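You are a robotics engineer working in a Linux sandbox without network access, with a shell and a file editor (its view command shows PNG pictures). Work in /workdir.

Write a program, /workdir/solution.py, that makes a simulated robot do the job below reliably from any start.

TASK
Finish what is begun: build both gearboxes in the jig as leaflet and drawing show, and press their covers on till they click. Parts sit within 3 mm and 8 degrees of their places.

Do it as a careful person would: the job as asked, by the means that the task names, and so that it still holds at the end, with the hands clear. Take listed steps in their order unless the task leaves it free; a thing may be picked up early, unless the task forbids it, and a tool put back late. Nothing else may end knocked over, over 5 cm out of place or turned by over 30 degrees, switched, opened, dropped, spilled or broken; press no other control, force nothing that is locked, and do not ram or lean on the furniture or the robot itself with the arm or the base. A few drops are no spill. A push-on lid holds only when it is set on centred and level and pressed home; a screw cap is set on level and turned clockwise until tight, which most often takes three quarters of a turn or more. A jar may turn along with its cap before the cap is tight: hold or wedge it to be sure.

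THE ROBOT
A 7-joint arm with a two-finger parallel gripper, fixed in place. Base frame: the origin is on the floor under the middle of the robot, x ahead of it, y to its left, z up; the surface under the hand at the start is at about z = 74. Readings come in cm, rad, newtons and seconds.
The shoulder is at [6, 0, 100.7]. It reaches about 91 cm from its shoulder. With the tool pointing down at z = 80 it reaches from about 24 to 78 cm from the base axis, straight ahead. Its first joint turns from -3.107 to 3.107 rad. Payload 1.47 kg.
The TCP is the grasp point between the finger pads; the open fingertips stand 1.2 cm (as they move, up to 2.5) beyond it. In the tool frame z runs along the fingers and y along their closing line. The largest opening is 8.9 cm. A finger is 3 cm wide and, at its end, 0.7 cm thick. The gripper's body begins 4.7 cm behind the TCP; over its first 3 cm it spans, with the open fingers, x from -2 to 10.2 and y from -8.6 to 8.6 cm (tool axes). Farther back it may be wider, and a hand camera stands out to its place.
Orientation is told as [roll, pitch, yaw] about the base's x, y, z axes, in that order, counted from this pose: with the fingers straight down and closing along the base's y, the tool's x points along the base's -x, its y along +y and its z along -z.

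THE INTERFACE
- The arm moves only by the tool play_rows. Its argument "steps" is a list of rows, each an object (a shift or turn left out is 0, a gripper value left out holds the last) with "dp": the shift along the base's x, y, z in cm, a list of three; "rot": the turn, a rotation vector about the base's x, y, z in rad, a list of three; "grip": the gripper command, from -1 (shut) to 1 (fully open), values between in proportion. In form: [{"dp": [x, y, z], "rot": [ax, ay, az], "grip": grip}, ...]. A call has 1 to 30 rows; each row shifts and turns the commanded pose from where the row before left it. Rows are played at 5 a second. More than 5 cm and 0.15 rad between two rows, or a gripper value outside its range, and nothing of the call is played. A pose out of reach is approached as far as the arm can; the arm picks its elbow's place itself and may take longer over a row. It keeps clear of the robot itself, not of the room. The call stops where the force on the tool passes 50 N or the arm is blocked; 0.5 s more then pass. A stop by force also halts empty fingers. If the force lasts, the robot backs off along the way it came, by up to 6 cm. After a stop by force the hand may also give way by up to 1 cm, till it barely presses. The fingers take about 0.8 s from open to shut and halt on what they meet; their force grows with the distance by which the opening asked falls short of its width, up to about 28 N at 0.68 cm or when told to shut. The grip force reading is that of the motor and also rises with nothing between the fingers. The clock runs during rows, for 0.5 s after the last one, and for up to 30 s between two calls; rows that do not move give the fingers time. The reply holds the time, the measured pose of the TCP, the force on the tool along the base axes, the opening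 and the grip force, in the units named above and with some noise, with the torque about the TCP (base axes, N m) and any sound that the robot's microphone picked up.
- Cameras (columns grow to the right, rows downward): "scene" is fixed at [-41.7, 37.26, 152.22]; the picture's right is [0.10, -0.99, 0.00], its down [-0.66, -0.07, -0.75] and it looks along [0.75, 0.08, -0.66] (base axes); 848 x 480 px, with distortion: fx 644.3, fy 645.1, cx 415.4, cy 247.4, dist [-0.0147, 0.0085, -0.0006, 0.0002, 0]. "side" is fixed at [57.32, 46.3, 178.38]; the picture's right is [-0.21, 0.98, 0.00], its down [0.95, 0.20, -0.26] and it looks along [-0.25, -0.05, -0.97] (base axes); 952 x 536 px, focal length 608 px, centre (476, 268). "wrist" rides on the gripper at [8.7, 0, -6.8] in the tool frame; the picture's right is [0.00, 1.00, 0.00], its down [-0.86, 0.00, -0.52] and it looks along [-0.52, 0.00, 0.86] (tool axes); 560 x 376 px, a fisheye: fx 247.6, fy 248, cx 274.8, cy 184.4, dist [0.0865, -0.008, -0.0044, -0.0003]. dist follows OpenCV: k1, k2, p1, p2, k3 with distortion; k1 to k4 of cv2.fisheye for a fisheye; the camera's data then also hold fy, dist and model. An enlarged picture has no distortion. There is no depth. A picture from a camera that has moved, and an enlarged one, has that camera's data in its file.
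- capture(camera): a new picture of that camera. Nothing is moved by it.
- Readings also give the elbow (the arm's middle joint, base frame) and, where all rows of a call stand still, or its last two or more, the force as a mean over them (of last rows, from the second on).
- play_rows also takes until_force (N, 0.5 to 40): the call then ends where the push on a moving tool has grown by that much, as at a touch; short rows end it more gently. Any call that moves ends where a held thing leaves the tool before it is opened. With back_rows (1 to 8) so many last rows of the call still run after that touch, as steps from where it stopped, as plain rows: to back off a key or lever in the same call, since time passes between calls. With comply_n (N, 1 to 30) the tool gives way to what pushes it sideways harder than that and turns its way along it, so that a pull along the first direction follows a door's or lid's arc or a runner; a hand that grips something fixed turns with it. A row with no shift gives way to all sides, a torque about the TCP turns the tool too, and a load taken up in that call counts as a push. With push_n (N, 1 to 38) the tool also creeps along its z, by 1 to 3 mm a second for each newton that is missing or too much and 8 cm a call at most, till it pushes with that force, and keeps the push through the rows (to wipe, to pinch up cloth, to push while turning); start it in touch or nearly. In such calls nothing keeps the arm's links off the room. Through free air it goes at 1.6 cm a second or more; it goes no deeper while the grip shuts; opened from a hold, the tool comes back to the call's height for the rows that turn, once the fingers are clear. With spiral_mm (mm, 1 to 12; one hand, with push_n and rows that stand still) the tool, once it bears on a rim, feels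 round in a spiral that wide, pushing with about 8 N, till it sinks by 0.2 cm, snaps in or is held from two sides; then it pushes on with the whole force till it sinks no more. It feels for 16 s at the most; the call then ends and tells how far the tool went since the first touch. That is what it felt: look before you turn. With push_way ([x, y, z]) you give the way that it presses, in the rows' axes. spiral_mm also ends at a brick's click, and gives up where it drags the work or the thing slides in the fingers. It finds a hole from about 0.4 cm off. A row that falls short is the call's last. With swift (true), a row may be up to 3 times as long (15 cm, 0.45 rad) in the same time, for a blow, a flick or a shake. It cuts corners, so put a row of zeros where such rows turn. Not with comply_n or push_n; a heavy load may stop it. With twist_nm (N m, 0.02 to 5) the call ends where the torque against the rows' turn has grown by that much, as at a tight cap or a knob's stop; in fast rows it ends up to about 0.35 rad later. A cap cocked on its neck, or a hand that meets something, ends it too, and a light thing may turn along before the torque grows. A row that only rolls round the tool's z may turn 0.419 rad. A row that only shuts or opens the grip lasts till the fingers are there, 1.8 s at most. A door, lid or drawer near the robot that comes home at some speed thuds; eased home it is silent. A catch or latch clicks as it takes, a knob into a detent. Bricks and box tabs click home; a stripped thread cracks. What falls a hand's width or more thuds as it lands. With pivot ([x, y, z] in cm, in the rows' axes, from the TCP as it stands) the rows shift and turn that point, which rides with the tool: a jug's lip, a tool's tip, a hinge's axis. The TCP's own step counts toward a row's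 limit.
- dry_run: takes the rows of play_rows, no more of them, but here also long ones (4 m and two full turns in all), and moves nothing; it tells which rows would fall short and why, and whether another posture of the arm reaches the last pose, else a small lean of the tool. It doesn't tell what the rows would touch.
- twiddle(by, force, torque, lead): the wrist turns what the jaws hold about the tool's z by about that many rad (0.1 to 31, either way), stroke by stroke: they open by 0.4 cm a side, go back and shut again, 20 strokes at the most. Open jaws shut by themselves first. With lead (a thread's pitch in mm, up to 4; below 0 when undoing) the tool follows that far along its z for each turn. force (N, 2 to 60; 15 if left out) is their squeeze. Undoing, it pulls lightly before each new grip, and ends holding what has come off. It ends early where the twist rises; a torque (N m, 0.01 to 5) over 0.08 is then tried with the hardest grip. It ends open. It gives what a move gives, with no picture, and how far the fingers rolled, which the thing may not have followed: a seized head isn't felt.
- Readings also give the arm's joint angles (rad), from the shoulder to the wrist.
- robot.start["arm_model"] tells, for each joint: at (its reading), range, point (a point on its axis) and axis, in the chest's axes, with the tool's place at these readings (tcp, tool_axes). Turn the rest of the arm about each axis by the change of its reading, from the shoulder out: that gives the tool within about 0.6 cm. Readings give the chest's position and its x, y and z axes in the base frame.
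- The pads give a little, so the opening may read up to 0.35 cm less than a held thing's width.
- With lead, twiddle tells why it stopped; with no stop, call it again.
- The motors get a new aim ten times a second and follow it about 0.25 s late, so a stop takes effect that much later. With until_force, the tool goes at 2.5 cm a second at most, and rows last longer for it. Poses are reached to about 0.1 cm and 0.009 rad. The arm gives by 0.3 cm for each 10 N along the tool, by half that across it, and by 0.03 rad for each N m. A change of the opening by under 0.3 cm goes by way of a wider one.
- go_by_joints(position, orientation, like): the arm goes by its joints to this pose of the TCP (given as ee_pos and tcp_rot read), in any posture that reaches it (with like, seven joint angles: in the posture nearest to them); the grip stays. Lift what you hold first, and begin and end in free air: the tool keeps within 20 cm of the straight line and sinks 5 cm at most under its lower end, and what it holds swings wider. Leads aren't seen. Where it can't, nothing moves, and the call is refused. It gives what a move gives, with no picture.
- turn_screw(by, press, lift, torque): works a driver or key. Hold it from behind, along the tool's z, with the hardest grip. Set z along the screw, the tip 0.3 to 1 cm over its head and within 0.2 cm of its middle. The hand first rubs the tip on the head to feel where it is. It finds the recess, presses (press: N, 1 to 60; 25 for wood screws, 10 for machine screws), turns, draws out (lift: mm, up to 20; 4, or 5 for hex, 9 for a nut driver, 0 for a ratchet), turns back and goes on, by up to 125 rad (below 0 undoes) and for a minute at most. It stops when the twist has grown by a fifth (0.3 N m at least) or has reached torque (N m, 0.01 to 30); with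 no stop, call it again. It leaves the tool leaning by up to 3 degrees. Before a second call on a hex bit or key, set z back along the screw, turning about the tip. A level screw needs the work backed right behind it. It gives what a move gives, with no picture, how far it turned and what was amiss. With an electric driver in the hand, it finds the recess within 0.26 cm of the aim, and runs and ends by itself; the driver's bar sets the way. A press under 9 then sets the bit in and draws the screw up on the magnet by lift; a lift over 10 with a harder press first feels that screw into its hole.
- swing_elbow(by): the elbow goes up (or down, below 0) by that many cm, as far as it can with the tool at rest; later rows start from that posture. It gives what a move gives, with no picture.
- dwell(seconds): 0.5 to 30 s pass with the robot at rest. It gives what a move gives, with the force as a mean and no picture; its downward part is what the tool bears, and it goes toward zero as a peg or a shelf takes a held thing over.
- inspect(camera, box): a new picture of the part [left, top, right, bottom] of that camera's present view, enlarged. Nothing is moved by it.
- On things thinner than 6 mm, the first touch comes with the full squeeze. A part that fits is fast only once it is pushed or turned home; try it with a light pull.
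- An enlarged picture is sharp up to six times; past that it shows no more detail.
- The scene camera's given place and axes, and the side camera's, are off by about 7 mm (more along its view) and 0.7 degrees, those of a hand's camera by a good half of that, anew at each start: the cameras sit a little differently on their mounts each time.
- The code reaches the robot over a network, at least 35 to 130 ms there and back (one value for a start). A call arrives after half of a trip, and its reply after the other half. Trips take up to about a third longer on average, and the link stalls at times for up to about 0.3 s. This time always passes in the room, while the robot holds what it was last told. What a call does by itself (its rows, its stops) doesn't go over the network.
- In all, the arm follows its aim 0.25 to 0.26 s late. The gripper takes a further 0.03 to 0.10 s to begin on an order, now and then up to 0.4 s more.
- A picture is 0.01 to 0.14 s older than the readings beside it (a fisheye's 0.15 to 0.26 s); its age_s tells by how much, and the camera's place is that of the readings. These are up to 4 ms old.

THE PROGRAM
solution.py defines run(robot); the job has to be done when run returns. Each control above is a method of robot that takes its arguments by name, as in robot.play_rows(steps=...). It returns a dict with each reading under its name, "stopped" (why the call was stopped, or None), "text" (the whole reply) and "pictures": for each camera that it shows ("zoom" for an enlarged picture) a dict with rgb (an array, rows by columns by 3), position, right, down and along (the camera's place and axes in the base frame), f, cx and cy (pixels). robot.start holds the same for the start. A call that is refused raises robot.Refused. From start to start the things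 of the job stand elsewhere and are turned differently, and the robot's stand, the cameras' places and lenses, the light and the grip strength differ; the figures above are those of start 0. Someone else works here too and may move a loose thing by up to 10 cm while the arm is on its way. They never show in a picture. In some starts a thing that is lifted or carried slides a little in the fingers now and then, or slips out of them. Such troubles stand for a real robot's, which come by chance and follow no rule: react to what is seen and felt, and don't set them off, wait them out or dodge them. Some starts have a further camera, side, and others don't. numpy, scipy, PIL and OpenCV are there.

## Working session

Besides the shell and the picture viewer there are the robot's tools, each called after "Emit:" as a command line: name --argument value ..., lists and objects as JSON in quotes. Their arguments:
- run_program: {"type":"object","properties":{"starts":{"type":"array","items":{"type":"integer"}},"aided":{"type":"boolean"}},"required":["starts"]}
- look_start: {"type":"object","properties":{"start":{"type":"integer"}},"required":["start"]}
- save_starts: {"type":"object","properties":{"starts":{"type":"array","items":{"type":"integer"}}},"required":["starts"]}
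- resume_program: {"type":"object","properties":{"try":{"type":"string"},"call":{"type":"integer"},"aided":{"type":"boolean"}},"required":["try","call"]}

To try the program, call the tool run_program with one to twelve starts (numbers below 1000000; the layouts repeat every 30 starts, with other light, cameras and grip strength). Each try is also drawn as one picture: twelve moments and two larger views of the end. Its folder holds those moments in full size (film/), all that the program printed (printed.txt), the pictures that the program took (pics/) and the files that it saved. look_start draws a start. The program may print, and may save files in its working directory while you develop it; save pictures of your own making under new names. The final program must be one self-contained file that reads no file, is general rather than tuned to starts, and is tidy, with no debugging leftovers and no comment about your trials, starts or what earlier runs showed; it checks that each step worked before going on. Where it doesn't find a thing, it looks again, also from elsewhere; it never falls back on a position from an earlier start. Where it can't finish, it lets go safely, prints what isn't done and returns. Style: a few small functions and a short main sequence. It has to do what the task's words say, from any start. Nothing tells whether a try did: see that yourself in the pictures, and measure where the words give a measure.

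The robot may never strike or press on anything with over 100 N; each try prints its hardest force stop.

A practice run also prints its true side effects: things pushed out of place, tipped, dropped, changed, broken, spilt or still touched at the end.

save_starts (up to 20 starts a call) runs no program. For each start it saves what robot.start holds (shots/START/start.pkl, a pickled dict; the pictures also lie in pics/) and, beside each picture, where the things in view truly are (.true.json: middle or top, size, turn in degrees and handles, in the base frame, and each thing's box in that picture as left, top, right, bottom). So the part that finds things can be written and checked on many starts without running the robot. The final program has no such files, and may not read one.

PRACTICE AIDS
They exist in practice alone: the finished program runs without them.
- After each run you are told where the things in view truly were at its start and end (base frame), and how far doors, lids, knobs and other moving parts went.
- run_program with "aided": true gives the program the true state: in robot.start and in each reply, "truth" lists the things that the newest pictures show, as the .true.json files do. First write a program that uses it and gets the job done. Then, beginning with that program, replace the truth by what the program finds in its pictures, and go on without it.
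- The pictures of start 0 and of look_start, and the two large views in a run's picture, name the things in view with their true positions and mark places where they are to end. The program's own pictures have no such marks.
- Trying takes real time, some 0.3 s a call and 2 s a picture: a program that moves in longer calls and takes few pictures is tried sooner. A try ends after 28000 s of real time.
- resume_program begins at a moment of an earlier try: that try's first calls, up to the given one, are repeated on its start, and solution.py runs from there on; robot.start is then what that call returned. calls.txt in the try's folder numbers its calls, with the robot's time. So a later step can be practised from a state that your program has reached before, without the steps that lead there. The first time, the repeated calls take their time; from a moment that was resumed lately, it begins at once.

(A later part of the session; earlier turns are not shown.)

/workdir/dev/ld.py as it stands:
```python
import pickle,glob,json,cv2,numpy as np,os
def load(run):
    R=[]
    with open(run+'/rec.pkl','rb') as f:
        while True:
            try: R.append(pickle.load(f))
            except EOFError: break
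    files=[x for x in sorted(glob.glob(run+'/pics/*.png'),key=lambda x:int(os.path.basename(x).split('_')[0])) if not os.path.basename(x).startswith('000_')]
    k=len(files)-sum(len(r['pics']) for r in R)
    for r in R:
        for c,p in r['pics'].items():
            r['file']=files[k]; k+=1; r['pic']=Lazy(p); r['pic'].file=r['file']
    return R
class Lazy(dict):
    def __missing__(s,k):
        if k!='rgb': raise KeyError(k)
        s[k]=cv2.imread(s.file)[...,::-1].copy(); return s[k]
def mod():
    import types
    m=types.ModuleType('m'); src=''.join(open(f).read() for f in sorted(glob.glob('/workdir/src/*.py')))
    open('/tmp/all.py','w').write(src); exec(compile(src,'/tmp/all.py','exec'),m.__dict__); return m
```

```bash
cd /workdir && ls runs/035_start74 runs/035_start74/pics | head -30; cat dev/hooks.py | head -120; cat dev/exp_out.py; cat dev/pics.py
```

```text
runs/035_start74:
calls.txt
film.png
ground.npz
log.txt
printed.txt
rec.pkl
solution.py
states.pkl


import time as _time
np.set_printoptions(precision=2, suppress=True, linewidth=200)
_NAME = {'motor': 'can motor', 'rack': 'slide rack', 'cover': 'housing cover'}
_R = [None]
def L(*a): _R[0].log(*a)
def _truth(name, p):
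    T = [t for t in getattr(_R[0], 'lastpic', {}).get('truth', []) if t['name'] == _NAME.get(name, name)] if 'lastpic' in _R[0].__dict__ else []
    return min(T, key=lambda t: np.linalg.norm(np.array(t['centre']) - p)) if T else None
def _wrap(owner, name, after=None, before=None):
    f = owner[name] if isinstance(owner, dict) else getattr(owner, name)
    def g(*a, **k):
        if before: before(*a, **k)
        t = _time.process_time(); r = f(*a, **k)
        if after: after(r, _time.process_time() - t, *a, **k)
        return r
    owner.__setitem__(name, g) if isinstance(owner, dict) else setattr(owner, name, g)
def _pp(b, p): return f"{b.jig.inverse()(p.p)} y{np.degrees(wrapped(p.yaw - b.jig.yaw)):.0f}"
def _state(b):
    import pickle
    P = lambda p: (p.p, p.R)
    d = dict(slots=getattr(b, 'slots', None), fix=P(b.hand.fix), tray=P(b.tray), jig=P(b.jig), housings=[P(h) for h in getattr(b, 'housings', [])], parts=[(p.kind.name, P(p.pose), p.lost) for p in b.parts], colour=b.table_colour, n=_R[0].n)
    return d
def _dump(kind, b, **k):
    import pickle
    with open('states.pkl', 'ab') as f: pickle.dump(dict(kind=kind, **_state(b), **k), f)
def _a_meas(r, t, b, sights, part, guess, least):
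    if r is None: L('  measure', part.kind.name, 'NONE', f'{t:.0f}s'); return
    tr = _truth(part.kind.name, r.p)
    L('  measure', part.kind.name, _pp(b, r), f'tilt {np.degrees(tilt(part.kind, r)):.0f} like {likeness(sights, part.kind.shape, r):.2f} {t:.0f}s',
      *([f"err {np.linalg.norm(r.p - tr['centre']):.1f} z{tr['centre'][2] - 74:.1f} t{tr['tilt']}"] if tr else []))
def _b_exam(b, part, guess):
    _R[0].tag = 'examine ' + part.kind.name; _dump('examine', b, part=b.parts.index(part), guess=(guess.p, guess.R))
    if part.lost: L('  EXAMINE lost', part.kind.name, _pp(b, guess))
def _a_house(r, t, b, views, guesses):
    tr = _truth('housing half', guesses[0].p)
    if r is None: L('  HOUSING none'); return
    L('  housing', _pp(b, r), f'{np.degrees(wrapped(r.yaw - b.tray.yaw)):.1f}', *([f"err {((r.p - tr['centre']) @ r.R)[:2]}"] if tr else []))
def _b_sweep(b, xs, y): _R[0].tag = 'sweep'; L('SWEEP' if b.parts else 'sweep', np.round(list(xs)), round(y))
def _a_list(r, t, b, sights):
    import pickle
    pickle.dump((b.ground, b.on_table), open('ground.pkl', 'wb')) if False else np.savez_compressed('ground.npz', ground=b.ground, on_table=b.on_table)
    L('parts', f'{t:.0f}s', ' | '.join(f"{p.kind.name[:4]} {'LOST' if p.lost else np.round(b.jig.inverse()(p.pose.p)[:2], 1)}" for p in b.parts))
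def _att(p): return np.degrees(Rotation.from_matrix(p.R).as_euler('xyz')).round()
def _b_carry(b, part, move, to_seat):
    _R[0].tag = 'carry'; _dump('carry', b, part=b.parts.index(part))
    if not to_seat: L('STAGE', part.kind.name, 'ROUGH' * move.rough, f'w {move.width:.2f} pick', _pp(b, move.pick), _att(move.pick)[:2], 'release', _pp(b, move.release), _att(move.release)[:2], f'tilt {np.degrees(tilt(part.kind, move.goal)):.0f}')
def _a_carry(r, t, b, part, move, to_seat):
    if part.pose is not move.goal: L('  DROPPED', part.kind.name, _pp(b, part.pose))
def _a_pick(r, t, b, move, height):
    if r is None: L('  PICK FAILED', b.hand.width, move.width)
def _a_within(r, t, part, seat, shifts, turn):
    m = part.pose.minus(seat)
    if np.linalg.norm(m[:3]) < 1.8 and np.size(shifts) > 1 and shifts[0] < 1: L('  near' if r else '  NOT NEAR', part.kind.name, m[:3] @ seat.R, np.degrees(m[3:] @ seat.R).round())
def _a_stage(r, t, b, part, chance):
    if r is None: L('NO MOVE', part.kind.name)
    if t > 10: L('  staging took', round(t))
_wrap(Bench, 'measure', _a_meas); _wrap(Bench, 'examine', before=_b_exam); _wrap(Bench, 'fit_housing', _a_house)
_wrap(Bench, 'sweep', before=_b_sweep); _wrap(Bench, 'list_parts', _a_list)
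_wrap(Bench, 'find_housing', before=lambda b, p: (setattr(_R[0], 'tag', 'housing'), _dump('housing', b, pocket=(p.p, p.R))))
_wrap(Hand, 'unwind', lambda r, t, h: L('  unwind', h.reading['joint angles']))
_wrap(Hand, 'settle', lambda r, t, h, g, *a: None if r else L('  SETTLE failed', h.pose.minus(g)))
_G = globals()
_wrap(_G, 'carry', _a_carry, _b_carry); _wrap(_G, 'pick', _a_pick); _wrap(_G, 'is_within', _a_within); _wrap(_G, 'staging_move', _a_stage)
_wrap(_G, 'install', before=lambda b, part, n: L('install', part.kind.name, n))
_wrap(_G, 'close', before=lambda b, part, n: L('install', part.kind.name, n))
_wrap(_G, 'press_home', lambda r, t, b, c, n, h: L('  pressed' if r else '  PRESS FAILED', b.hand.sounds[h:]))
_run = run
def run(robot):
    _R[0] = Recorder(robot); _R[0].tag = 'cal'
    try: _run(_R[0])
    finally: L('end', round(_time.process_time()))
_wrap(_G, 'rub_in', None, lambda b, part, n: (L('  RUB'), _dump('rub', b)))
_wrap(_G, 'feels_down', lambda r, t, b, k, n: L('  felt' if r else '  FELT HIGH', k.name, round(_R[0].before['ee_pos'][2] - 78.49, 2)))
_wrap(_G, 'squaring_move', lambda r, t, *a: L('  SQUARE', bool(r)))
_SEAT = {'can motor': -3.85, 'crown wheel': -1.73, 'step wheel': -.76, 'stop pawl': .23, 'cam wheel': 1.25, 'slide rack': 4.31, 'housing cover': 0}
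def _offs(b, n, names):
    T = {}
    for cam in ('wrist', 'scene'):
        for t in b.hand.robot.capture(camera=cam).get('truth', []):
            p = Pose(b.jig.p, b.tray.R).inverse()(t['centre'])
            if abs(p[0]) < 9 and abs(p[1] - Pose(b.jig.p, b.tray.R).inverse()(b.housings[n].p)[1]) < 1.2: T[t['name']] = (p, t)
    if 'housing half' not in T: return ''
    h, H = T['housing half']
    return f'h{h[0]:.2f} ' + ' '.join(f"{k.split()[k[:3] in ('can', 'sli', 'hou')][:3]}({T[k][0][0] - h[0] - _SEAT[k]:.2f},{T[k][0][1] - h[1]:.2f},z{T[k][0][2]:.1f},{(T[k][1].get('yaw', 0) - H.get('yaw', 0) + 90) % 180 - 90:.0f}d)" for k in names if k in T)
def _b_slide(b, n, beyond): _R[0].slide = _offs(b, n, ['slide rack', 'housing cover'])
_wrap(_G, 'slide_rack_in', lambda r, t, b, n, beyond: L('  SLID' if r else '  SLIDE FAILED', n, beyond, _R[0].slide, '=>', _offs(b, n, ['slide rack'])), _b_slide)

_OUT = {0: 3.1, 1: 3.7}
_in = install
def install(b, part, n):
    if part.kind is RACK and n in _OUT:
        b.find(part); seat = b.seat(RACK, n); move = seating_move(b, part, seat @ Pose.of(_OUT[n]))
        if move:
            L('RACK LAID OUT', _OUT.pop(n)); carry(b, part, move, True)
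            if part.pose is move.goal: part.pose = seat; return
    _in(b, part, n)
"""pics.py RUN:CALL[:K].. -> v/a.jpg : the K zoom pictures taken last before CALL, and truth near the jig"""
import sys; sys.path.insert(0,'/workdir/dev')
from st import *
ims=[]
for arg in sys.argv[1:]:
    run,call,*k=arg.split(':'); R=load('runs/'+run); P=[r for r in R if 'file' in r and r['n']<=int(call)][-int(k[0] if k else 3):]
    S=states('runs/'+run); s=[s for s in S if s['n']<=int(call)][-1]; m=mod(); J=m.Pose(s['jig'][0],s['tray'][1])
    for r in P:
        im=cv2.imread(r['file']); ims.append(cv2.resize(im,(520,520*im.shape[0]//im.shape[1]),interpolation=cv2.INTER_AREA))
    print(arg,[ (t['name'][:9],J.inverse()(t['centre']).round(1).tolist(),t.get('tilt')) for t in P[-1]['reply'].get('truth',[]) if (abs(J.inverse()(t['centre'])[:2])<(8,4.5)).all()])
h=max(i.shape[0] for i in ims); ims=[np.pad(i,((0,h-i.shape[0]),(0,0),(0,0))) for i in ims]
while len(ims)%3: ims.append(ims[0]*0)
cv2.imwrite('v/a.jpg',np.vstack([np.hstack(ims[i:i+3]) for i in range(0,len(ims),3)]),[1,88])ls: cannot access 'runs/035_start74/pics': No such file or directory
```

```bash
cd /workdir && cat dev/mk.sh && bash dev/mk.sh && cat src/50_plan.py && grep -n "rack\|cover\|SLI" runs/035_start75/log.txt | cut -c1-200 | tail -40; nproc; df -h /workdir | tail -1
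```

```text
cd /workdir; cat src/*.py dev/rec.py dev/hooks.py "$@" > solution.py; python3 -c "import solution"


# ---------------------------------------------------------------- choosing how to grip

APPROACH_GAP, RELEASE_GAP, SQUEEZE = 1.0, 0.6, 0.5
RELEASE_Z = TABLE_Z + JIG_TOP + 0.12
PITCHES = np.radians(range(-55, 56, 5))


@dataclass
class Move:
    """Where the fingertips take a part and let it go, how wide it is there, and where it is to end."""
    pick: Pose
    release: Pose
    width: float
    goal: Pose
    rough: bool = False    # the part may turn in the fingers as they shut


def tool_at(tips, width):
    return tips.backed(tip_depth(max(width, 1.6)))


def room(bench, tips, width, gap, heights):
    """How far the hand is above things with its tips there; very negative if it can't get there."""
    if not in_reach(tool_at(tips, width)):
        return -np.inf
    return bench.headroom(tips(hand_points(width + gap, width)), heights)


def direct_move(bench, part, seat, tips, width):
    """The move straight to the seat with the fingertips at this point of the part, if there is room for it."""
    def twist(hold):
        return sum(abs(wrist_yaw(end @ hold) - wrist_yaw(bench.tray)) for end in (part.pose, seat))

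    heights = bench.relief(part)
    for hold in sorted((Pose(tips), Pose(tips) @ FLIP), key=twist):
        pick, release = part.pose @ hold, seat @ hold
        release = release.at_height(max(release.p[2], RELEASE_Z))
        if (room(bench, pick, width, APPROACH_GAP, heights) > 0.05
                and room(bench, release, width, RELEASE_GAP, bench.ground) > 0.05):
            return Move(pick, release, width, seat)
    return None


def seating_move(bench, part, seat):
    """The move to the seat in the part's usual grip, if it lies level."""
    kind = part.kind
    return direct_move(bench, part, seat, kind.tips, kind.width) if tilt(kind, part.pose) < 0.1 else None


def squaring_move(bench, part, seat):
    """The move that takes a wheel off the edges of its notches, by the top of its disc, and sets it square in."""
    disc, lying = part.kind.shape.pieces[0], seat.inverse() @ part.pose
    middle, on_both_ends = disc.mean(0), tilt(part.kind, lying) < 0.07
    x = lying(middle if on_both_ends else (0, -np.sign(lying.R[2, 1]), 0))[0]
    part.pose = seat @ Pose((x, lying(middle)[1] - middle[1], 0.2 if on_both_ends else 0.08))
    goal = seat.at_height(part.pose.p[2] + 0.15)
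    moves = (direct_move(bench, part, goal, (x, middle[1], 0.36), np.ptp(disc[:, 1])) for x in (1.25, 1.45))
    return next(filter(None, moves), None)


def pinches(part, cloud, axes, pitches, rough):
    """The cost, the tips' pose and the width of each way to pinch the part along one of these axes."""
    stride = max(0.2, part.kind.shape.radius / 10)
    for axis, pitch in itertools.product(axes, np.radians(pitches)):
        ahead = np.cross(axis, UP) / np.hypot(*axis[:2])
        frame = Pose(part.pose.p, np.c_[ahead, axis, np.cross(ahead, axis)]) @ Pose.of(pitch=pitch)
        x, y, z = (frame.inverse() @ part.pose)(cloud).T
        shifts, tips = np.arange(x.min() - 1.2, x.max() + 1.2, stride), np.arange(z.min(), z.max(), 0.1)
        for shift, tip in itertools.product(shifts, tips):
            inside = np.minimum(1.5 - np.abs(x - shift), z - tip)
            if inside.max() <= 0.15:
                continue
            low, high = y[inside > -0.1].min(), y[inside > -0.1].max()
            depth = min(inside[y < low + 0.02].max(), inside[y > high - 0.02].max()) + rough * inside.max() / 2
            if depth > 0.15 - 0.1 * rough and high - low < 7:
                thin = high - low < 0.6 and not rough
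                cost = 3 * max(0, 0.5 - depth) + 0.3 * abs(pitch) + 0.1 * abs(shift) + 0.4 * thin
                yield cost, frame @ Pose((shift, (low + high) / 2, tip)), high - low


def clear_place(bench, part, heights):
    """The nearest place on the bare table, in easy reach, with room all round the part."""
    space = ndimage.distance_transform_edt(bench.on_table & (heights <= TABLE_Z)) * bench.plan.step
    points = bench.plan.points
    span = np.linalg.norm(points - SHOULDER, axis=2)
    costs = (np.linalg.norm(points - part.pose.p, axis=2) + 10 * np.maximum(0, part.kind.shape.radius + 4 - space)
             + 99 * ((span < 45) | (span > 65) | (bench.tray.inverse()(points)[..., 1] > CORRIDOR_Y)))
    return points.reshape(-1, 3)[costs.argmin()]


def fork_set_downs(bench, cloud, hold, width, heights, forks, pitch):
    """The drop and the tips' pose for each way to set the held wheel or pawl into a fork, at this pitch of the hand."""
    axis = (Pose.of(pitch=pitch) @ hold).R[:, 1]
    for fork in forks if abs(axis[2]) < 0.12 else []:
        turned = Pose.of(pitch=pitch, yaw=fork.yaw - np.arctan2(-axis[0], axis[1]))
        tips = turned.shifted(fork.p - turned(hold.p))
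        foot = (tips @ hold)(cloud)[:, 2].min() - TABLE_Z - TRAY_TOP
        drop = max(0.05, -foot, 0.1 - room(bench, tips, width, RELEASE_GAP, heights))
        if drop < 0.3:
            yield drop, tips.shifted(drop * UP)


def table_set_downs(bench, part, cloud, hold, width, heights, place, pitch):
    """The same for setting the held part down at the place."""
    for yaw in ((part.pose @ hold.inverse()).yaw, bearing(Pose(place)) - np.pi):
        turned = Pose.of(pitch=pitch, yaw=yaw)
        tips = turned.shifted(place - turned(hold.p) * (1, 1, 0) - ((turned @ hold)(cloud)[:, 2].min() - 0.05) * UP)
        drop = max(0, 0.1 - room(bench, tips, width, RELEASE_GAP, heights))
        if drop < 0.6:
            yield drop, tips.shifted(drop * UP)


def set_downs(bench, part, cloud, hold, width, heights, place, forks, budget):
    """The cost and the tips' pose for setting the held part down as level as can be: in a fork, and at the place."""
    ends = {pitch: Pose(R=Pose.of(pitch=pitch).R @ hold.R) for pitch in PITCHES}
    costs = sorted((tilt(part.kind, end) - 0.3 * end(cloud)[:, 2].min() + 0.15 * abs(pitch), pitch)
                   for pitch, end in ends.items())
    table_costs = [(2 * (cost + part.kind.on_axle), pitch) for cost, pitch in costs]
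    in_fork = ((cost + drop, tips) for cost, pitch in costs if cost < budget
               for drop, tips in fork_set_downs(bench, cloud, hold, width, heights, forks, pitch))
    on_table = ((cost + drop, tips) for cost, pitch in table_costs if cost < budget
                for drop, tips in table_set_downs(bench, part, cloud, hold, width, heights, place, pitch))
    return [*itertools.islice(in_fork, 1), *itertools.islice(on_table, 1)]


def staging_move(bench, part, attempt):
    """The best move that brings an awkward part to where, and nearer to how, its usual grip needs it.

    With each attempt the choice is left more to chance, so that a grip that fails isn't tried for ever.
    """
    shape, heights, chance = part.kind.shape, bench.relief(part), np.random.default_rng(attempt).random
    cloud = np.vstack([filled(piece, shape.radius / 12) for piece in shape.pieces])
    place, best = clear_place(bench, part, heights), (np.inf, None)
    forks = [fork @ flip for fork in sorted(bench.forks, key=lambda fork: np.linalg.norm(fork.p - part.pose.p))
             if part.kind.on_axle and heights[bench.plan.index(fork.p)] < fork.p[2] for flip in (Pose(), FLIP)]
    own_axes = [axis for axis in (*part.pose.R.T, *-part.pose.R.T) if abs(axis[2]) < 0.3]
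    any_axes = [(bench.tray @ way).R[:, 1] for way in turns(step=15)]
    for rough, axes, pitches, homes in ((False, own_axes, (0, -15, 15, -30, 30, -45, 45, -55, 55), forks[:4]),
                                        (True, any_axes, (0, -25, 25), [])):
        ways = [(cost + 0.1 * attempt * chance(), *rest) for cost, *rest in pinches(part, cloud, axes, pitches, rough)]
        for cost, pick, width in sorted(ways, key=lambda way: way[0]):
            if cost < best[0] and room(bench, pick, width, APPROACH_GAP, heights) > 0.05:
                hold = pick.inverse() @ part.pose
                for extra, release in set_downs(bench, part, cloud, hold, width, heights, place, homes, best[0] - cost):
                    if cost + extra < best[0]:
                        best = (cost + extra, Move(pick, release, width, release @ hold, rough))
        if best[1]:
            return best[1]
    return None
4:[64 96s] parts 45s crow [-27.9   6.1] | stop [-23.5   1.1] | step [-19.1   1.1] | cam  [-14.7   6.1] | crow [-27.9   1.1] | stop [-23.5   6.1] | step [-19.1   6.1] | cam  [-14.7   1.1] | cove [ 35. 
67:[497 751s]   measure rack [ 14.96 -15.89   0.31] y-97 tilt 3 like 0.80 1s err 0.1 z0.3 t0
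69:[520 790s]   measure rack [ 5.17 -6.43  0.37] y10 tilt 1 like 0.62 1s err 0.1 z0.3 t0
70:[520 790s] install rack 1
71:[529 802s]   measure rack [ 5.17 -6.45  0.36] y10 tilt 1 like 0.63 1s err 0.1 z0.3 t0
72:[529 802s] STAGE rack  w 4.60 pick [ 5.16 -6.32  0.1 ] y-80 [0. 0.] release [  5.21 -10.61   0.15] y-80 [0. 0.] tilt 0
73:[551 844s]   measure rack [  5.26 -10.68   0.38] y11 tilt 19 like 0.66 7s err 0.1 z0.3 t0
74:[573 888s]   felt rack -0.03
75:[582 898s]   measure rack [ 4.64 -2.29  1.55] y1 tilt 3 like 0.48 1s err 0.2 z1.4 t0
77:[582 898s]   near rack [-0.04 -0.13  0.15] [2. 3. 1.]
78:[582 898s] install cover 0
79:[586 906s]   felt rack -0.04
87:[624 958s]   measure cover [34.92 -9.94  0.38] y-33 tilt 1 like 0.89 2s err 0.2 z0.5 t0
90:[653 1008s]   SLID 0 0.5 h0.17 rac(3.33,0.01,z1.0,0d) cov(0.07,0.07,z2.6,0d) => h0.17 rac(2.34,0.15,z1.3,0d)
95:[672 1034s]   SLID 0 0.5 h0.17 rac(3.82,0.08,z0.9,0d) cov(0.00,0.00,z2.5,0d) => h0.17 rac(3.26,-0.06,z1.0,0d)
96:[672 1034s] install cover 1
97:[676 1040s]   felt rack -0.04
105:[714 1091s]   measure cover [15.79 -0.79  0.21] y-92 tilt 10 like 0.87 1s err 0.3 z0.5 t0
106:[738 1133s]   SLID 1 0.5 h0.25 rac(0.00,-0.21,z1.4,1d) cov(0.00,0.00,z2.6,0d) => h0.10 rac(-0.07,-0.28,z1.4,0d)
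109:[752 1152s]   SLID 1 0.5 h0.17 rac(-0.14,-0.21,z1.4,0d) cov(0.00,0.00,z2.5,0d) => h0.17 rac(-0.14,-0.21,z1.4,0d)
2
/dev/vda        252G  2.0G   80G   3% /
```

Emit:
run_program --starts '[74,76,77,78]' --aided true

```text
start 74: the program ran to its end; ended at 1145 s after 829 calls; force stops 0; side effects: none; picture: runs/036_start74/film.png
truly, at the start (base frame, cm): housing half middle [46.8, -4.1, 75.4], turned -90.0 degrees; can motor middle [36.7, -1.2, 74.8], turned -21.0 degrees; crown wheel middle [50.6, 23.9, 75.6], turned -90.0 degrees; stop pawl middle [50.6, 19.5, 75.5], turned -90.0 degrees; step wheel middle [50.6, 15.1, 75.6], turned -90.0 degrees; cam wheel middle [50.6, 10.7, 75.6], turned -90.0 degrees; slide rack middle [36.0, -7.7, 74.3], turned 172.0 degrees; housing half middle [42.4, -4.1, 75.4], turned -90.0 degrees; can motor middle [37.7, 6.9, 74.8], turned -123.0 degrees; crown wheel middle [45.6, 23.9, 75.6], turned -90.0 degrees; stop pawl middle [45.6, 19.5, 75.5], turned -90.0 degrees; step wheel middle [45.6, 15.1, 75.6], turned -90.0 degrees; cam wheel middle [45.6, 10.7, 75.6], turned -90.0 degrees; slide rack middle [55.1, -21.7, 74.3], turned -76.0 degrees; housing cover middle [40.8, -19.8, 74.5], turned -110.0 degrees; housing cover middle [33.5, -34.9, 74.5], turned 139.0 degrees
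truly, at the end (base frame, cm): housing half middle [46.8, -4.2, 75.4], turned -89.0 degrees; can motor middle [42.4, -0.4, 75.9], turned -90.0 degrees; crown wheel middle [42.5, -2.4, 75.8], turned -90.0 degrees; stop pawl middle [42.5, -4.4, 75.7], turned -90.0 degrees; step wheel middle [42.5, -3.4, 75.8], turned -90.0 degrees; cam wheel middle [46.8, -5.4, 75.8], turned -89.0 degrees; slide rack middle [46.7, -8.4, 75.4], turned -89.0 degrees; housing half middle [42.5, -4.2, 75.4], turned -90.0 degrees; can motor middle [46.8, -0.4, 75.9], turned -90.0 degrees; crown wheel middle [46.8, -2.5, 75.8], turned -89.0 degrees; stop pawl middle [46.9, -4.4, 75.7], turned -88.0 degrees; step wheel middle [46.8, -3.5, 75.8], turned -89.0 degrees; cam wheel middle [42.4, -5.4, 75.8], turned -90.0 degrees; slide rack middle [42.4, -8.4, 75.4], turned -90.0 degrees; housing cover middle [42.5, -4.2, 76.5], turned -90.0 degrees; housing cover middle [46.8, -4.2, 76.5], turned -89.0 degrees
Both gearboxes are built, and their covers have clicked on.

start 76: the program ran to its end; ended at 1195 s after 841 calls; force stops 0; side effects: none; picture: runs/036_start76/film.png
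truly, at the start (base frame, cm): housing half middle [57.2, 30.2, 75.4], turned -45.0 degrees; can motor middle [49.1, 35.9, 74.8], turned 55.0 degrees; crown wheel middle [40.1, 52.7, 75.6], turned -45.0 degrees; stop pawl middle [43.2, 49.6, 75.5], turned -45.0 degrees; step wheel middle [46.3, 46.4, 75.6], turned -45.0 degrees; cam wheel middle [49.4, 43.3, 75.6], turned -45.0 degrees; slide rack middle [75.3, 1.0, 74.3], turned 174.0 degrees; housing half middle [54.0, 27.0, 75.4], turned -45.0 degrees; can motor middle [48.0, 19.9, 74.8], turned -166.0 degrees; crown wheel middle [36.6, 49.1, 75.6], turned -45.0 degrees; stop pawl middle [39.7, 46.0, 75.5], turned -45.0 degrees; step wheel middle [42.8, 42.9, 75.6], turned -45.0 degrees; cam wheel middle [45.9, 39.8, 75.6], turned -45.0 degrees; slide rack middle [71.4, 23.3, 74.3], turned -47.0 degrees; housing cover middle [60.1, 12.6, 74.5], turned -88.0 degrees; housing cover middle [74.6, 7.8, 74.5], turned -138.0 degrees
truly, at the end (base frame, cm): housing half middle [57.2, 30.3, 75.4], turned -45.0 degrees; can motor middle [51.5, 29.7, 75.9], turned -44.0 degrees; crown wheel middle [56.0, 31.5, 75.8], turned -45.0 degrees; stop pawl middle [57.4, 30.1, 75.7], turned -45.0 degrees; step wheel middle [56.7, 30.8, 75.8], turned -45.0 degrees; cam wheel middle [58.1, 29.4, 75.8], turned -45.0 degrees; slide rack middle [60.2, 27.1, 75.4], turned -45.0 degrees; housing half middle [54.2, 27.1, 75.4], turned -45.0 degrees; can motor middle [54.5, 33.1, 75.9], turned -45.0 degrees; crown wheel middle [52.9, 28.2, 75.8], turned -45.0 degrees; stop pawl middle [54.4, 26.9, 75.7], turned -45.0 degrees; step wheel middle [53.7, 27.6, 75.8], turned -44.0 degrees; cam wheel middle [55.1, 26.2, 75.8], turned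 -45.0 degrees; slide rack middle [57.1, 24.0, 75.4], turned -45.0 degrees; housing cover middle [54.2, 27.1, 76.5], turned -45.0 degrees; housing cover middle [57.2, 30.3, 76.5], turned -45.0 degrees
Both gearboxes are built, and their covers have clicked on.

start 77: the program ran to its end; ended at 1127 s after 815 calls; force stops 0; side effects: none; picture: runs/036_start77/film.png
truly, at the start (base frame, cm): housing half middle [43.0, 44.3, 75.4], turned -45.0 degrees; can motor middle [28.0, 49.1, 74.8], turned 135.0 degrees; crown wheel middle [26.0, 66.8, 75.6], turned -45.0 degrees; stop pawl middle [29.1, 63.7, 75.5], turned -45.0 degrees; step wheel middle [32.2, 60.6, 75.6], turned -45.0 degrees; cam wheel middle [35.3, 57.5, 75.6], turned -45.0 degrees; slide rack middle [66.4, 27.2, 74.3], turned 1.0 degrees; housing half middle [39.9, 41.2, 75.4], turned -45.0 degrees; can motor middle [14.1, 47.5, 74.8], turned 141.0 degrees; crown wheel middle [22.4, 63.3, 75.6], turned -45.0 degrees; stop pawl middle [25.5, 60.2, 75.5], turned -45.0 degrees; step wheel middle [28.6, 57.1, 75.6], turned -45.0 degrees; cam wheel middle [31.8, 53.9, 75.6], turned -45.0 degrees; slide rack middle [51.8, 28.9, 74.3], turned -30.0 degrees; housing cover middle [42.0, 25.8, 74.5], turned 90.0 degrees; housing cover middle [61.0, 12.3, 74.5], turned -91.0 degrees
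truly, at the end (base frame, cm): housing half middle [43.2, 44.3, 75.4], turned -45.0 degrees; can motor middle [37.2, 44.0, 75.9], turned -46.0 degrees; crown wheel middle [42.0, 45.5, 75.8], turned -45.0 degrees; stop pawl middle [40.1, 41.1, 75.7], turned -45.0 degrees; step wheel middle [42.6, 44.9, 75.8], turned -45.0 degrees; cam wheel middle [40.7, 40.4, 75.8], turned -45.0 degrees; slide rack middle [46.2, 41.4, 75.4], turned -45.0 degrees; housing half middle [39.9, 41.3, 75.4], turned -45.0 degrees; can motor middle [40.5, 47.0, 75.9], turned -45.0 degrees; crown wheel middle [38.7, 42.5, 75.8], turned -46.0 degrees; stop pawl middle [43.4, 44.2, 75.7], turned -45.0 degrees; step wheel middle [39.4, 41.9, 75.8], turned -47.0 degrees; cam wheel middle [44.0, 43.4, 75.8], turned -45.0 degrees; slide rack middle [43.0, 38.2, 75.4], turned -45.0 degrees; housing cover middle [43.2, 44.3, 76.5], turned -45.0 degrees; housing cover middle [39.9, 41.3, 76.5], turned -45.0 degrees
Both gearboxes are built, and their covers have clicked on.

start 78: the program ran to its end; ended at 1143 s after 801 calls; force stops 1, the hardest at 50 N; side effects: none; picture: runs/036_start78/film.png
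truly, at the start (base frame, cm): housing half middle [43.0, 30.2, 75.4], turned -45.0 degrees; can motor middle [19.9, 41.2, 74.8], turned -142.0 degrees; crown wheel middle [26.0, 52.7, 75.6], turned -45.0 degrees; stop pawl middle [29.1, 49.6, 75.5], turned -45.0 degrees; step wheel middle [32.2, 46.5, 75.6], turned -45.0 degrees; cam wheel middle [35.3, 43.3, 75.6], turned -45.0 degrees; slide rack middle [46.6, 34.1, 74.3], turned -39.0 degrees; housing half middle [39.9, 27.1, 75.4], turned -45.0 degrees; can motor middle [25.5, 39.5, 74.8], turned 105.0 degrees; crown wheel middle [22.4, 49.1, 75.6], turned -45.0 degrees; stop pawl middle [25.5, 46.0, 75.5], turned -45.0 degrees; step wheel middle [28.6, 42.9, 75.6], turned -45.0 degrees; cam wheel middle [31.8, 39.8, 75.6], turned -45.0 degrees; slide rack middle [63.5, 7.2, 74.3], turned 131.0 degrees; housing cover middle [52.1, 22.7, 74.5], turned -109.0 degrees; housing cover middle [38.6, 15.3, 74.5], turned -69.0 degrees
truly, at the end (base frame, cm): housing half middle [43.1, 30.3, 75.4], turned -45.0 degrees; can motor middle [37.4, 29.7, 75.9], turned -45.0 degrees; crown wheel middle [41.8, 31.5, 75.8], turned -45.0 degrees; stop pawl middle [43.2, 30.1, 75.7], turned -45.0 degrees; step wheel middle [39.5, 27.6, 75.8], turned -45.0 degrees; cam wheel middle [43.9, 29.4, 75.8], turned -45.0 degrees; slide rack middle [43.0, 24.0, 75.4], turned -45.0 degrees; housing half middle [40.0, 27.1, 75.4], turned -45.0 degrees; can motor middle [40.4, 32.9, 75.9], turned -44.0 degrees; crown wheel middle [38.8, 28.3, 75.8], turned -45.0 degrees; stop pawl middle [40.2, 26.9, 75.7], turned -47.0 degrees; step wheel middle [42.6, 30.8, 75.8], turned -45.0 degrees; cam wheel middle [40.9, 26.2, 75.8], turned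 -45.0 degrees; slide rack middle [46.1, 27.1, 75.4], turned -44.0 degrees; housing cover middle [43.1, 30.3, 76.5], turned -44.0 degrees; housing cover middle [40.0, 27.1, 76.5], turned -45.0 degrees
Both gearboxes are built, and their covers have clicked on.
```

```bash
cd /workdir && python3 dev/brief.py runs/036_*; grep -h "measure step\|measure stop" runs/036_start74/log.txt | cut -c1-150; echo; grep -n "stopped" runs/036_start78/log.txt | cut -c1-220; cat dev/st.py; cat dev/rec.py
```

```text
== 036_start74 [829 1145s] end 48 Both gearboxes are built, and their covers have clicked on.
    cove0 631:touch 645:touch | cove1 690:ERR0.4 710:touch 716:touch 720:touch 724:touch 728:touch 729:PRESS FAILED 729:stage 808:touch 822:touch
== 036_start76 [841 1195s] end 51 Both gearboxes are built, and their covers have clicked on.
    moto0 73:stage 119:ERR0.4 122:touch 122:SETTLE 124:PICK FAILED | cam0 478:hi0.17 487:sqT | rack1 604:PICK FAILED 613:NONE 613:sweep | cove0 723:touch 737:touch | cove1 820:touch 834:touch
== 036_start77 [815 1127s] end 52 Both gearboxes are built, and their covers have clicked on.
    moto1 131:NONE 131:sweep 163:stage
== 036_start78 [801 1143s] end 47 Both gearboxes are built, and their covers have clicked on.
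    moto1 110:stage | cam0 441:hi0.17 450:sqT 467:hi0.17 476:sqT 481:BLOCK | cove0 689:touch 703:touch | cove1 734:touch 758:ERR0.4
[241 346s]   measure stop pawl [23.51 -6.15  1.67] y180 tilt 2 like 0.73 0s err 0.2 z1.5 t90
[281 400s]   measure stop pawl [-0.53  2.06  1.92] y-179 tilt 8 like 0.54 0s err 0.2 z1.7 t90
[290 410s]   measure stop pawl [23.48 -1.14  1.65] y-180 tilt 0 like 0.74 0s err 0.2 z1.5 t90
[323 453s]   measure stop pawl [-0.53 -2.46  1.87] y179 tilt 3 like 0.55 0s err 0.2 z1.7 t90
[332 464s]   measure step wheel [19.08 -6.16  1.61] y180 tilt 2 like 0.64 0s err 0.1 z1.6 t90
[362 504s]   measure step wheel [0.47 2.05 1.89] y180 tilt 1 like 0.16 2s err 0.1 z1.8 t90
[371 515s]   measure step wheel [19.08 -1.16  1.61] y179 tilt 0 like 0.64 0s err 0.1 z1.6 t90
[409 566s]   measure step wheel [ 0.46 -2.32  1.95] y176 tilt 9 like 0.19 2s err 0.2 z1.8 t90

67:[481 699s]    # stopped in row 2: the force on the tool passed its limit at 50 N (the readings are from after the stop); the commanded pose is now the measured one  [] [42.0, 25.38, 78.85] 0.27
99:[689 994s]    # stopped in row 10: the force on the tool changed by as much as was asked; the commanded pose now lies on the row's line, as far along as the tool got  [] [45.85, 21.53, 77.61] 0.0
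101:[695 1001s]    # stopped in row 13: the force on the tool changed by as much as was asked; the commanded pose now lies on the row's line, as far along as the tool got  ['heard: snap'] [39.72, 27.32, 79.5] 0.8
103:[703 1012s]    # stopped in row 10: the force on the tool changed by as much as was asked; the commanded pose now lies on the row's line, as far along as the tool got  [] [45.84, 21.47, 77.72] 0.0
111:[734 1049s]    # stopped in row 6: the force on the tool changed by as much as was asked; the commanded pose now lies on the row's line, as far along as the tool got  [] [42.67, 30.42, 78.86] 1.49
117:[786 1125s]    # stopped in row 14: the force on the tool changed by as much as was asked; the commanded pose now lies on the row's line, as far along as the tool got  ['heard: snap'] [42.92, 30.33, 79.49] 0.8
import sys; sys.path.insert(0,'/workdir/dev')
from ld import *; from mont import mont; from ov import *
np.set_printoptions(precision=2,suppress=True,linewidth=200)
def states(run):
    S=[]
    with open(run+'/states.pkl','rb') as f:
        while True:
            try: S.append(pickle.load(f))
            except EOFError: return S
def bench(m,run,s):
    P=lambda a:m.Pose(*a); K={k.name:k for k in m.LEAFLET_ORDER}
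    b=m.Bench.__new__(m.Bench); b.tray=P(s['tray']); b.jig=P(s['jig']); b.housings=[P(h) for h in s['housings']]
    b.plan=m.Sheet(b.tray@m.Pose.of(20,-2),(130,60),.1); b.forks=[b.tray@f for f in m.FORKS]; b.table_colour=s['colour']
    b.parts=[m.Part(K[n],P(p),l) for n,p,l in s['parts']]; g=np.load(run+'/ground.npz'); b.ground=g['ground']; b.on_table=g['on_table']; b.fix=P(s['fix']); b.slots=s.get('slots') or [h((6.12,0,0)) for h in b.housings]; return b
def views(m,R,s,k=3):
    P=[r for r in R if 'file' in r and r['n']>s['n']][:k]; return [m.View(r['pic'],m.Pose(*s['fix'])) for r in P],(P[-1]['reply'].get('truth') if P else None)
NAME={'motor':'can motor','rack':'slide rack','cover':'housing cover'}
def near(T,name,p):
    c=[t for t in T if t['name']==NAME.get(name,name)]; return min(c,key=lambda t:np.linalg.norm(np.array(t['centre'])-p)) if c else None


class Recorder:
    def __init__(s, robot):
        import pickle, time
        s.r, s.start, s.Refused, s.n = robot, robot.start, robot.Refused, 0
        s.f = open('rec.pkl', 'wb'); s.pickle = pickle; s.tag = ''; s.out = open('log.txt', 'w'); s.last = robot.start
    def log(s, *a): print(f'[{s.n} {s.last.get("time", 0):.0f}s]', *a, file=s.out, flush=True)
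    def __getattr__(s, name):
        def call(**k):
            r = getattr(s.r, name)(**k); s.n += 1
            if 'ee_pos' in r: s.before, s.last = s.last, r
            if r.get('pictures'): s.lastpic = r
            d = {a: b for a, b in r.items() if a != 'pictures'}
            pics = {c: {a: b for a, b in p.items() if a != 'rgb'} for c, p in r.get('pictures', {}).items()}
            s.pickle.dump(dict(n=s.n, name=name, args=k, reply=d, pics=pics, tag=s.tag, pose=(s.last['ee_pos'], s.last['tcp_rot'], s.last['grip_width'])), s.f); s.f.flush()
            if name == 'play_rows' and (r['stopped'] or 'heard' in r['text'] or 'out of reach' in r['text']):
                s.log('   #', r['stopped'], 'OUT OF REACH' * ('out of reach' in r['text']), [l for l in r['text'].splitlines() if 'heard' in l], r['ee_pos'], r['grip_width'])
            return r
        return call
```

```bash
cd /workdir && python3 dev/pics.py 036_start74:362 036_start74:409 && sed -n '/install cover 1/,$p' runs/036_start74/log.txt | cut -c1-200; sed -n '55,75p' runs/036_start78/log.txt | cut -c1-200
```

```text
036_start74:362 [('housing h', [0.4, 2.5, 1.4], 0), ('can motor', [-3.4, -2.0, 1.9], 0), ('crown whe', [-1.4, -2.0, 1.8], 90), ('stop pawl', [0.6, -2.0, 1.7], 90), ('step whee', [-0.4, -2.0, 1.8], 90), ('housing h', [0.3, -2.0, 1.4], 0), ('can motor', [-3.4, 2.6, 1.9], 0), ('crown whe', [-1.3, 2.5, 1.8], 90), ('stop pawl', [0.6, 2.5, 1.7], 90)]
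036_start74:409 [('housing h', [0.4, 2.5, 1.4], 0), ('can motor', [-3.4, -2.0, 1.9], 0), ('crown whe', [-1.4, -2.0, 1.8], 90), ('stop pawl', [0.6, -2.0, 1.7], 90), ('step whee', [-0.4, -2.0, 1.8], 90), ('housing h', [0.3, -2.0, 1.4], 0), ('can motor', [-3.4, 2.6, 1.9], 0), ('crown whe', [-1.3, 2.5, 1.8], 90), ('stop pawl', [0.6, 2.5, 1.7], 90), ('step whee', [-0.4, 2.4, 1.8], 90)]
[648 890s] install cover 1
[652 896s]   felt rack -0.03
[656 901s]   felt cam wheel 0.02
[660 907s]   felt stop pawl 0.02
[664 912s]   felt step wheel 0.04
[668 918s]   felt crown wheel 0.01
[672 923s]   felt motor 0.56
[681 932s]   housing [-0.34 -2.44  0.  ] y-180 0.2 err [-0.04 -0.04]
[690 944s]   measure cover [-31.02  10.97   0.11] y49 tilt 17 like 0.68 0s err 0.4 z0.5 t0
[710 981s]    # stopped in row 10: the force on the tool changed by as much as was asked; the commanded pose now lies on the row's line, as far along as the tool got  [] [47.01, -12.21, 77.61] 0.0
[713 982s]   SLID 1 0.5 h0.29 rac(-0.01,-0.10,z1.4,0d) cov(0.30,0.20,z2.5,2d) => h0.29 rac(-0.11,-0.10,z1.4,0d)
[716 988s]    # stopped in row 13: the force on the tool changed by as much as was asked; the commanded pose now lies on the row's line, as far along as the tool got  [] [47.01, -3.77, 79.52] 0.81
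[720 995s]    # stopped in row 17: the force on the tool changed by as much as was asked; the commanded pose now lies on the row's line, as far along as the tool got  [] [46.8, -0.72, 79.5] 0.81
[724 1002s]    # stopped in row 16: the force on the tool changed by as much as was asked; the commanded pose now lies on the row's line, as far along as the tool got  [] [46.84, -7.79, 79.5] 0.74
[728 1010s]    # stopped in row 20: the force on the tool changed by as much as was asked; the commanded pose now lies on the row's line, as far along as the tool got  [] [47.0, -3.75, 79.52] 2.2
[729 1011s]   PRESS FAILED []
[729 1011s] STAGE cover  w 2.60 pick [-0.49 -2.44  2.34] y-180 [0. 0.] release [-18.76   1.45   0.35] y-180 [0. 0.] tilt 0
[748 1040s]   felt rack 0.01
[752 1046s]   felt cam wheel 0.03
[756 1052s]   felt stop pawl 0.03
[760 1057s]   felt step wheel 0.04
[764 1062s]   felt crown wheel 0.02
[768 1068s]   felt motor 0.59
[777 1077s]   housing [-0.29 -2.34  0.  ] y-179 0.8 err [-0.09 -0.03]
[786 1089s]   measure cover [-18.96   1.51   0.25] y-179 tilt 5 like 0.79 0s err 0.3 z0.5 t0
[808 1121s]    # stopped in row 9: the force on the tool changed by as much as was asked; the commanded pose now lies on the row's line, as far along as the tool got  [] [47.17, -12.19, 77.61] 0.01
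[811 1122s]   SLID 1 0.5 h0.39 rac(-0.11,-0.10,z1.4,0d) cov(0.00,0.00,z2.8,0d) => h0.29 rac(-0.11,-0.10,z1.4,0d)
[814 1128s]    # stopped in row 13: the force on the tool changed by as much as was asked; the commanded pose now lies on the row's line, as far along as the tool got  ['heard: snap'] [46.81, -3.74, 7
[815 1129s]   pressed ['heard: snap']
[822 1138s]    # stopped in row 10: the force on the tool changed by as much as was asked; the commanded pose now lies on the row's line, as far along as the tool got  [] [47.08, -12.2, 77.63] 0.0
[825 1139s]   SLID 1 0.5 h0.29 rac(-0.01,-0.10,z1.4,0d) cov(0.00,0.00,z2.5,0d) => h0.29 rac(-0.11,-0.10,z1.4,0d)
[829 1145s] end 48
[412 606s]   housing [-0.31 -2.4   0.  ] y180 0.1 err [ 0.06 -0.06]
[412 606s]   near step wheel [0.02 0.   0.08] [-0.  0. -1.]
[412 606s] install cam wheel 0
[421 617s]   measure cam wheel [14.73 -1.24  1.6 ] y180 tilt 0 like 0.58 0s err 0.1 z1.6 t90
[441 647s]   FELT HIGH cam wheel 0.17
[450 656s]   measure cam wheel [-1.46  2.18  1.99] y179 tilt 8 like 0.57 0s err 0.1 z2.0 t97
[450 656s]   housing [-0.23  1.99  0.  ] y-180 0.3 err [ 0.13 -0.07]
[450 656s]   SQUARE True
[467 682s]   FELT HIGH cam wheel 0.17
[476 691s]   measure cam wheel [-1.47  2.13  2.04] y178 tilt 8 like 0.57 0s err 0.1 z2.0 t97
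[476 691s]   housing [-0.21  1.94  0.  ] y-180 0.3 err [ 0.04 -0.08]
[476 691s]   SQUARE True
[481 699s]    # stopped in row 2: the force on the tool passed its limit at 50 N (the readings are from after the stop); the commanded pose is now the measured one  [] [42.0, 25.38, 78.85] 0.27
[496 720s]   felt cam wheel 0.02
[505 729s]   measure cam wheel [-1.43  2.05  1.92] y178 tilt 2 like 0.50 0s err 0.2 z1.8 t90
[505 729s]   housing [-0.24  2.08  0.  ] y180 0.1 err [ 0.07 -0.09]
[505 729s]   near cam wheel [-0.06  0.03  0.12] [-2.  0. -2.]
[505 729s] install cam wheel 1
[514 740s]   measure cam wheel [14.71 -6.24  1.6 ] y180 tilt 0 like 0.60 0s err 0.1 z1.6 t90
[540 781s]   felt cam wheel 0.05
[549 791s]   measure cam wheel [-1.53 -2.32  1.89] y180 tilt 2 like 0.54 0s err 0.2 z1.8 t90
```

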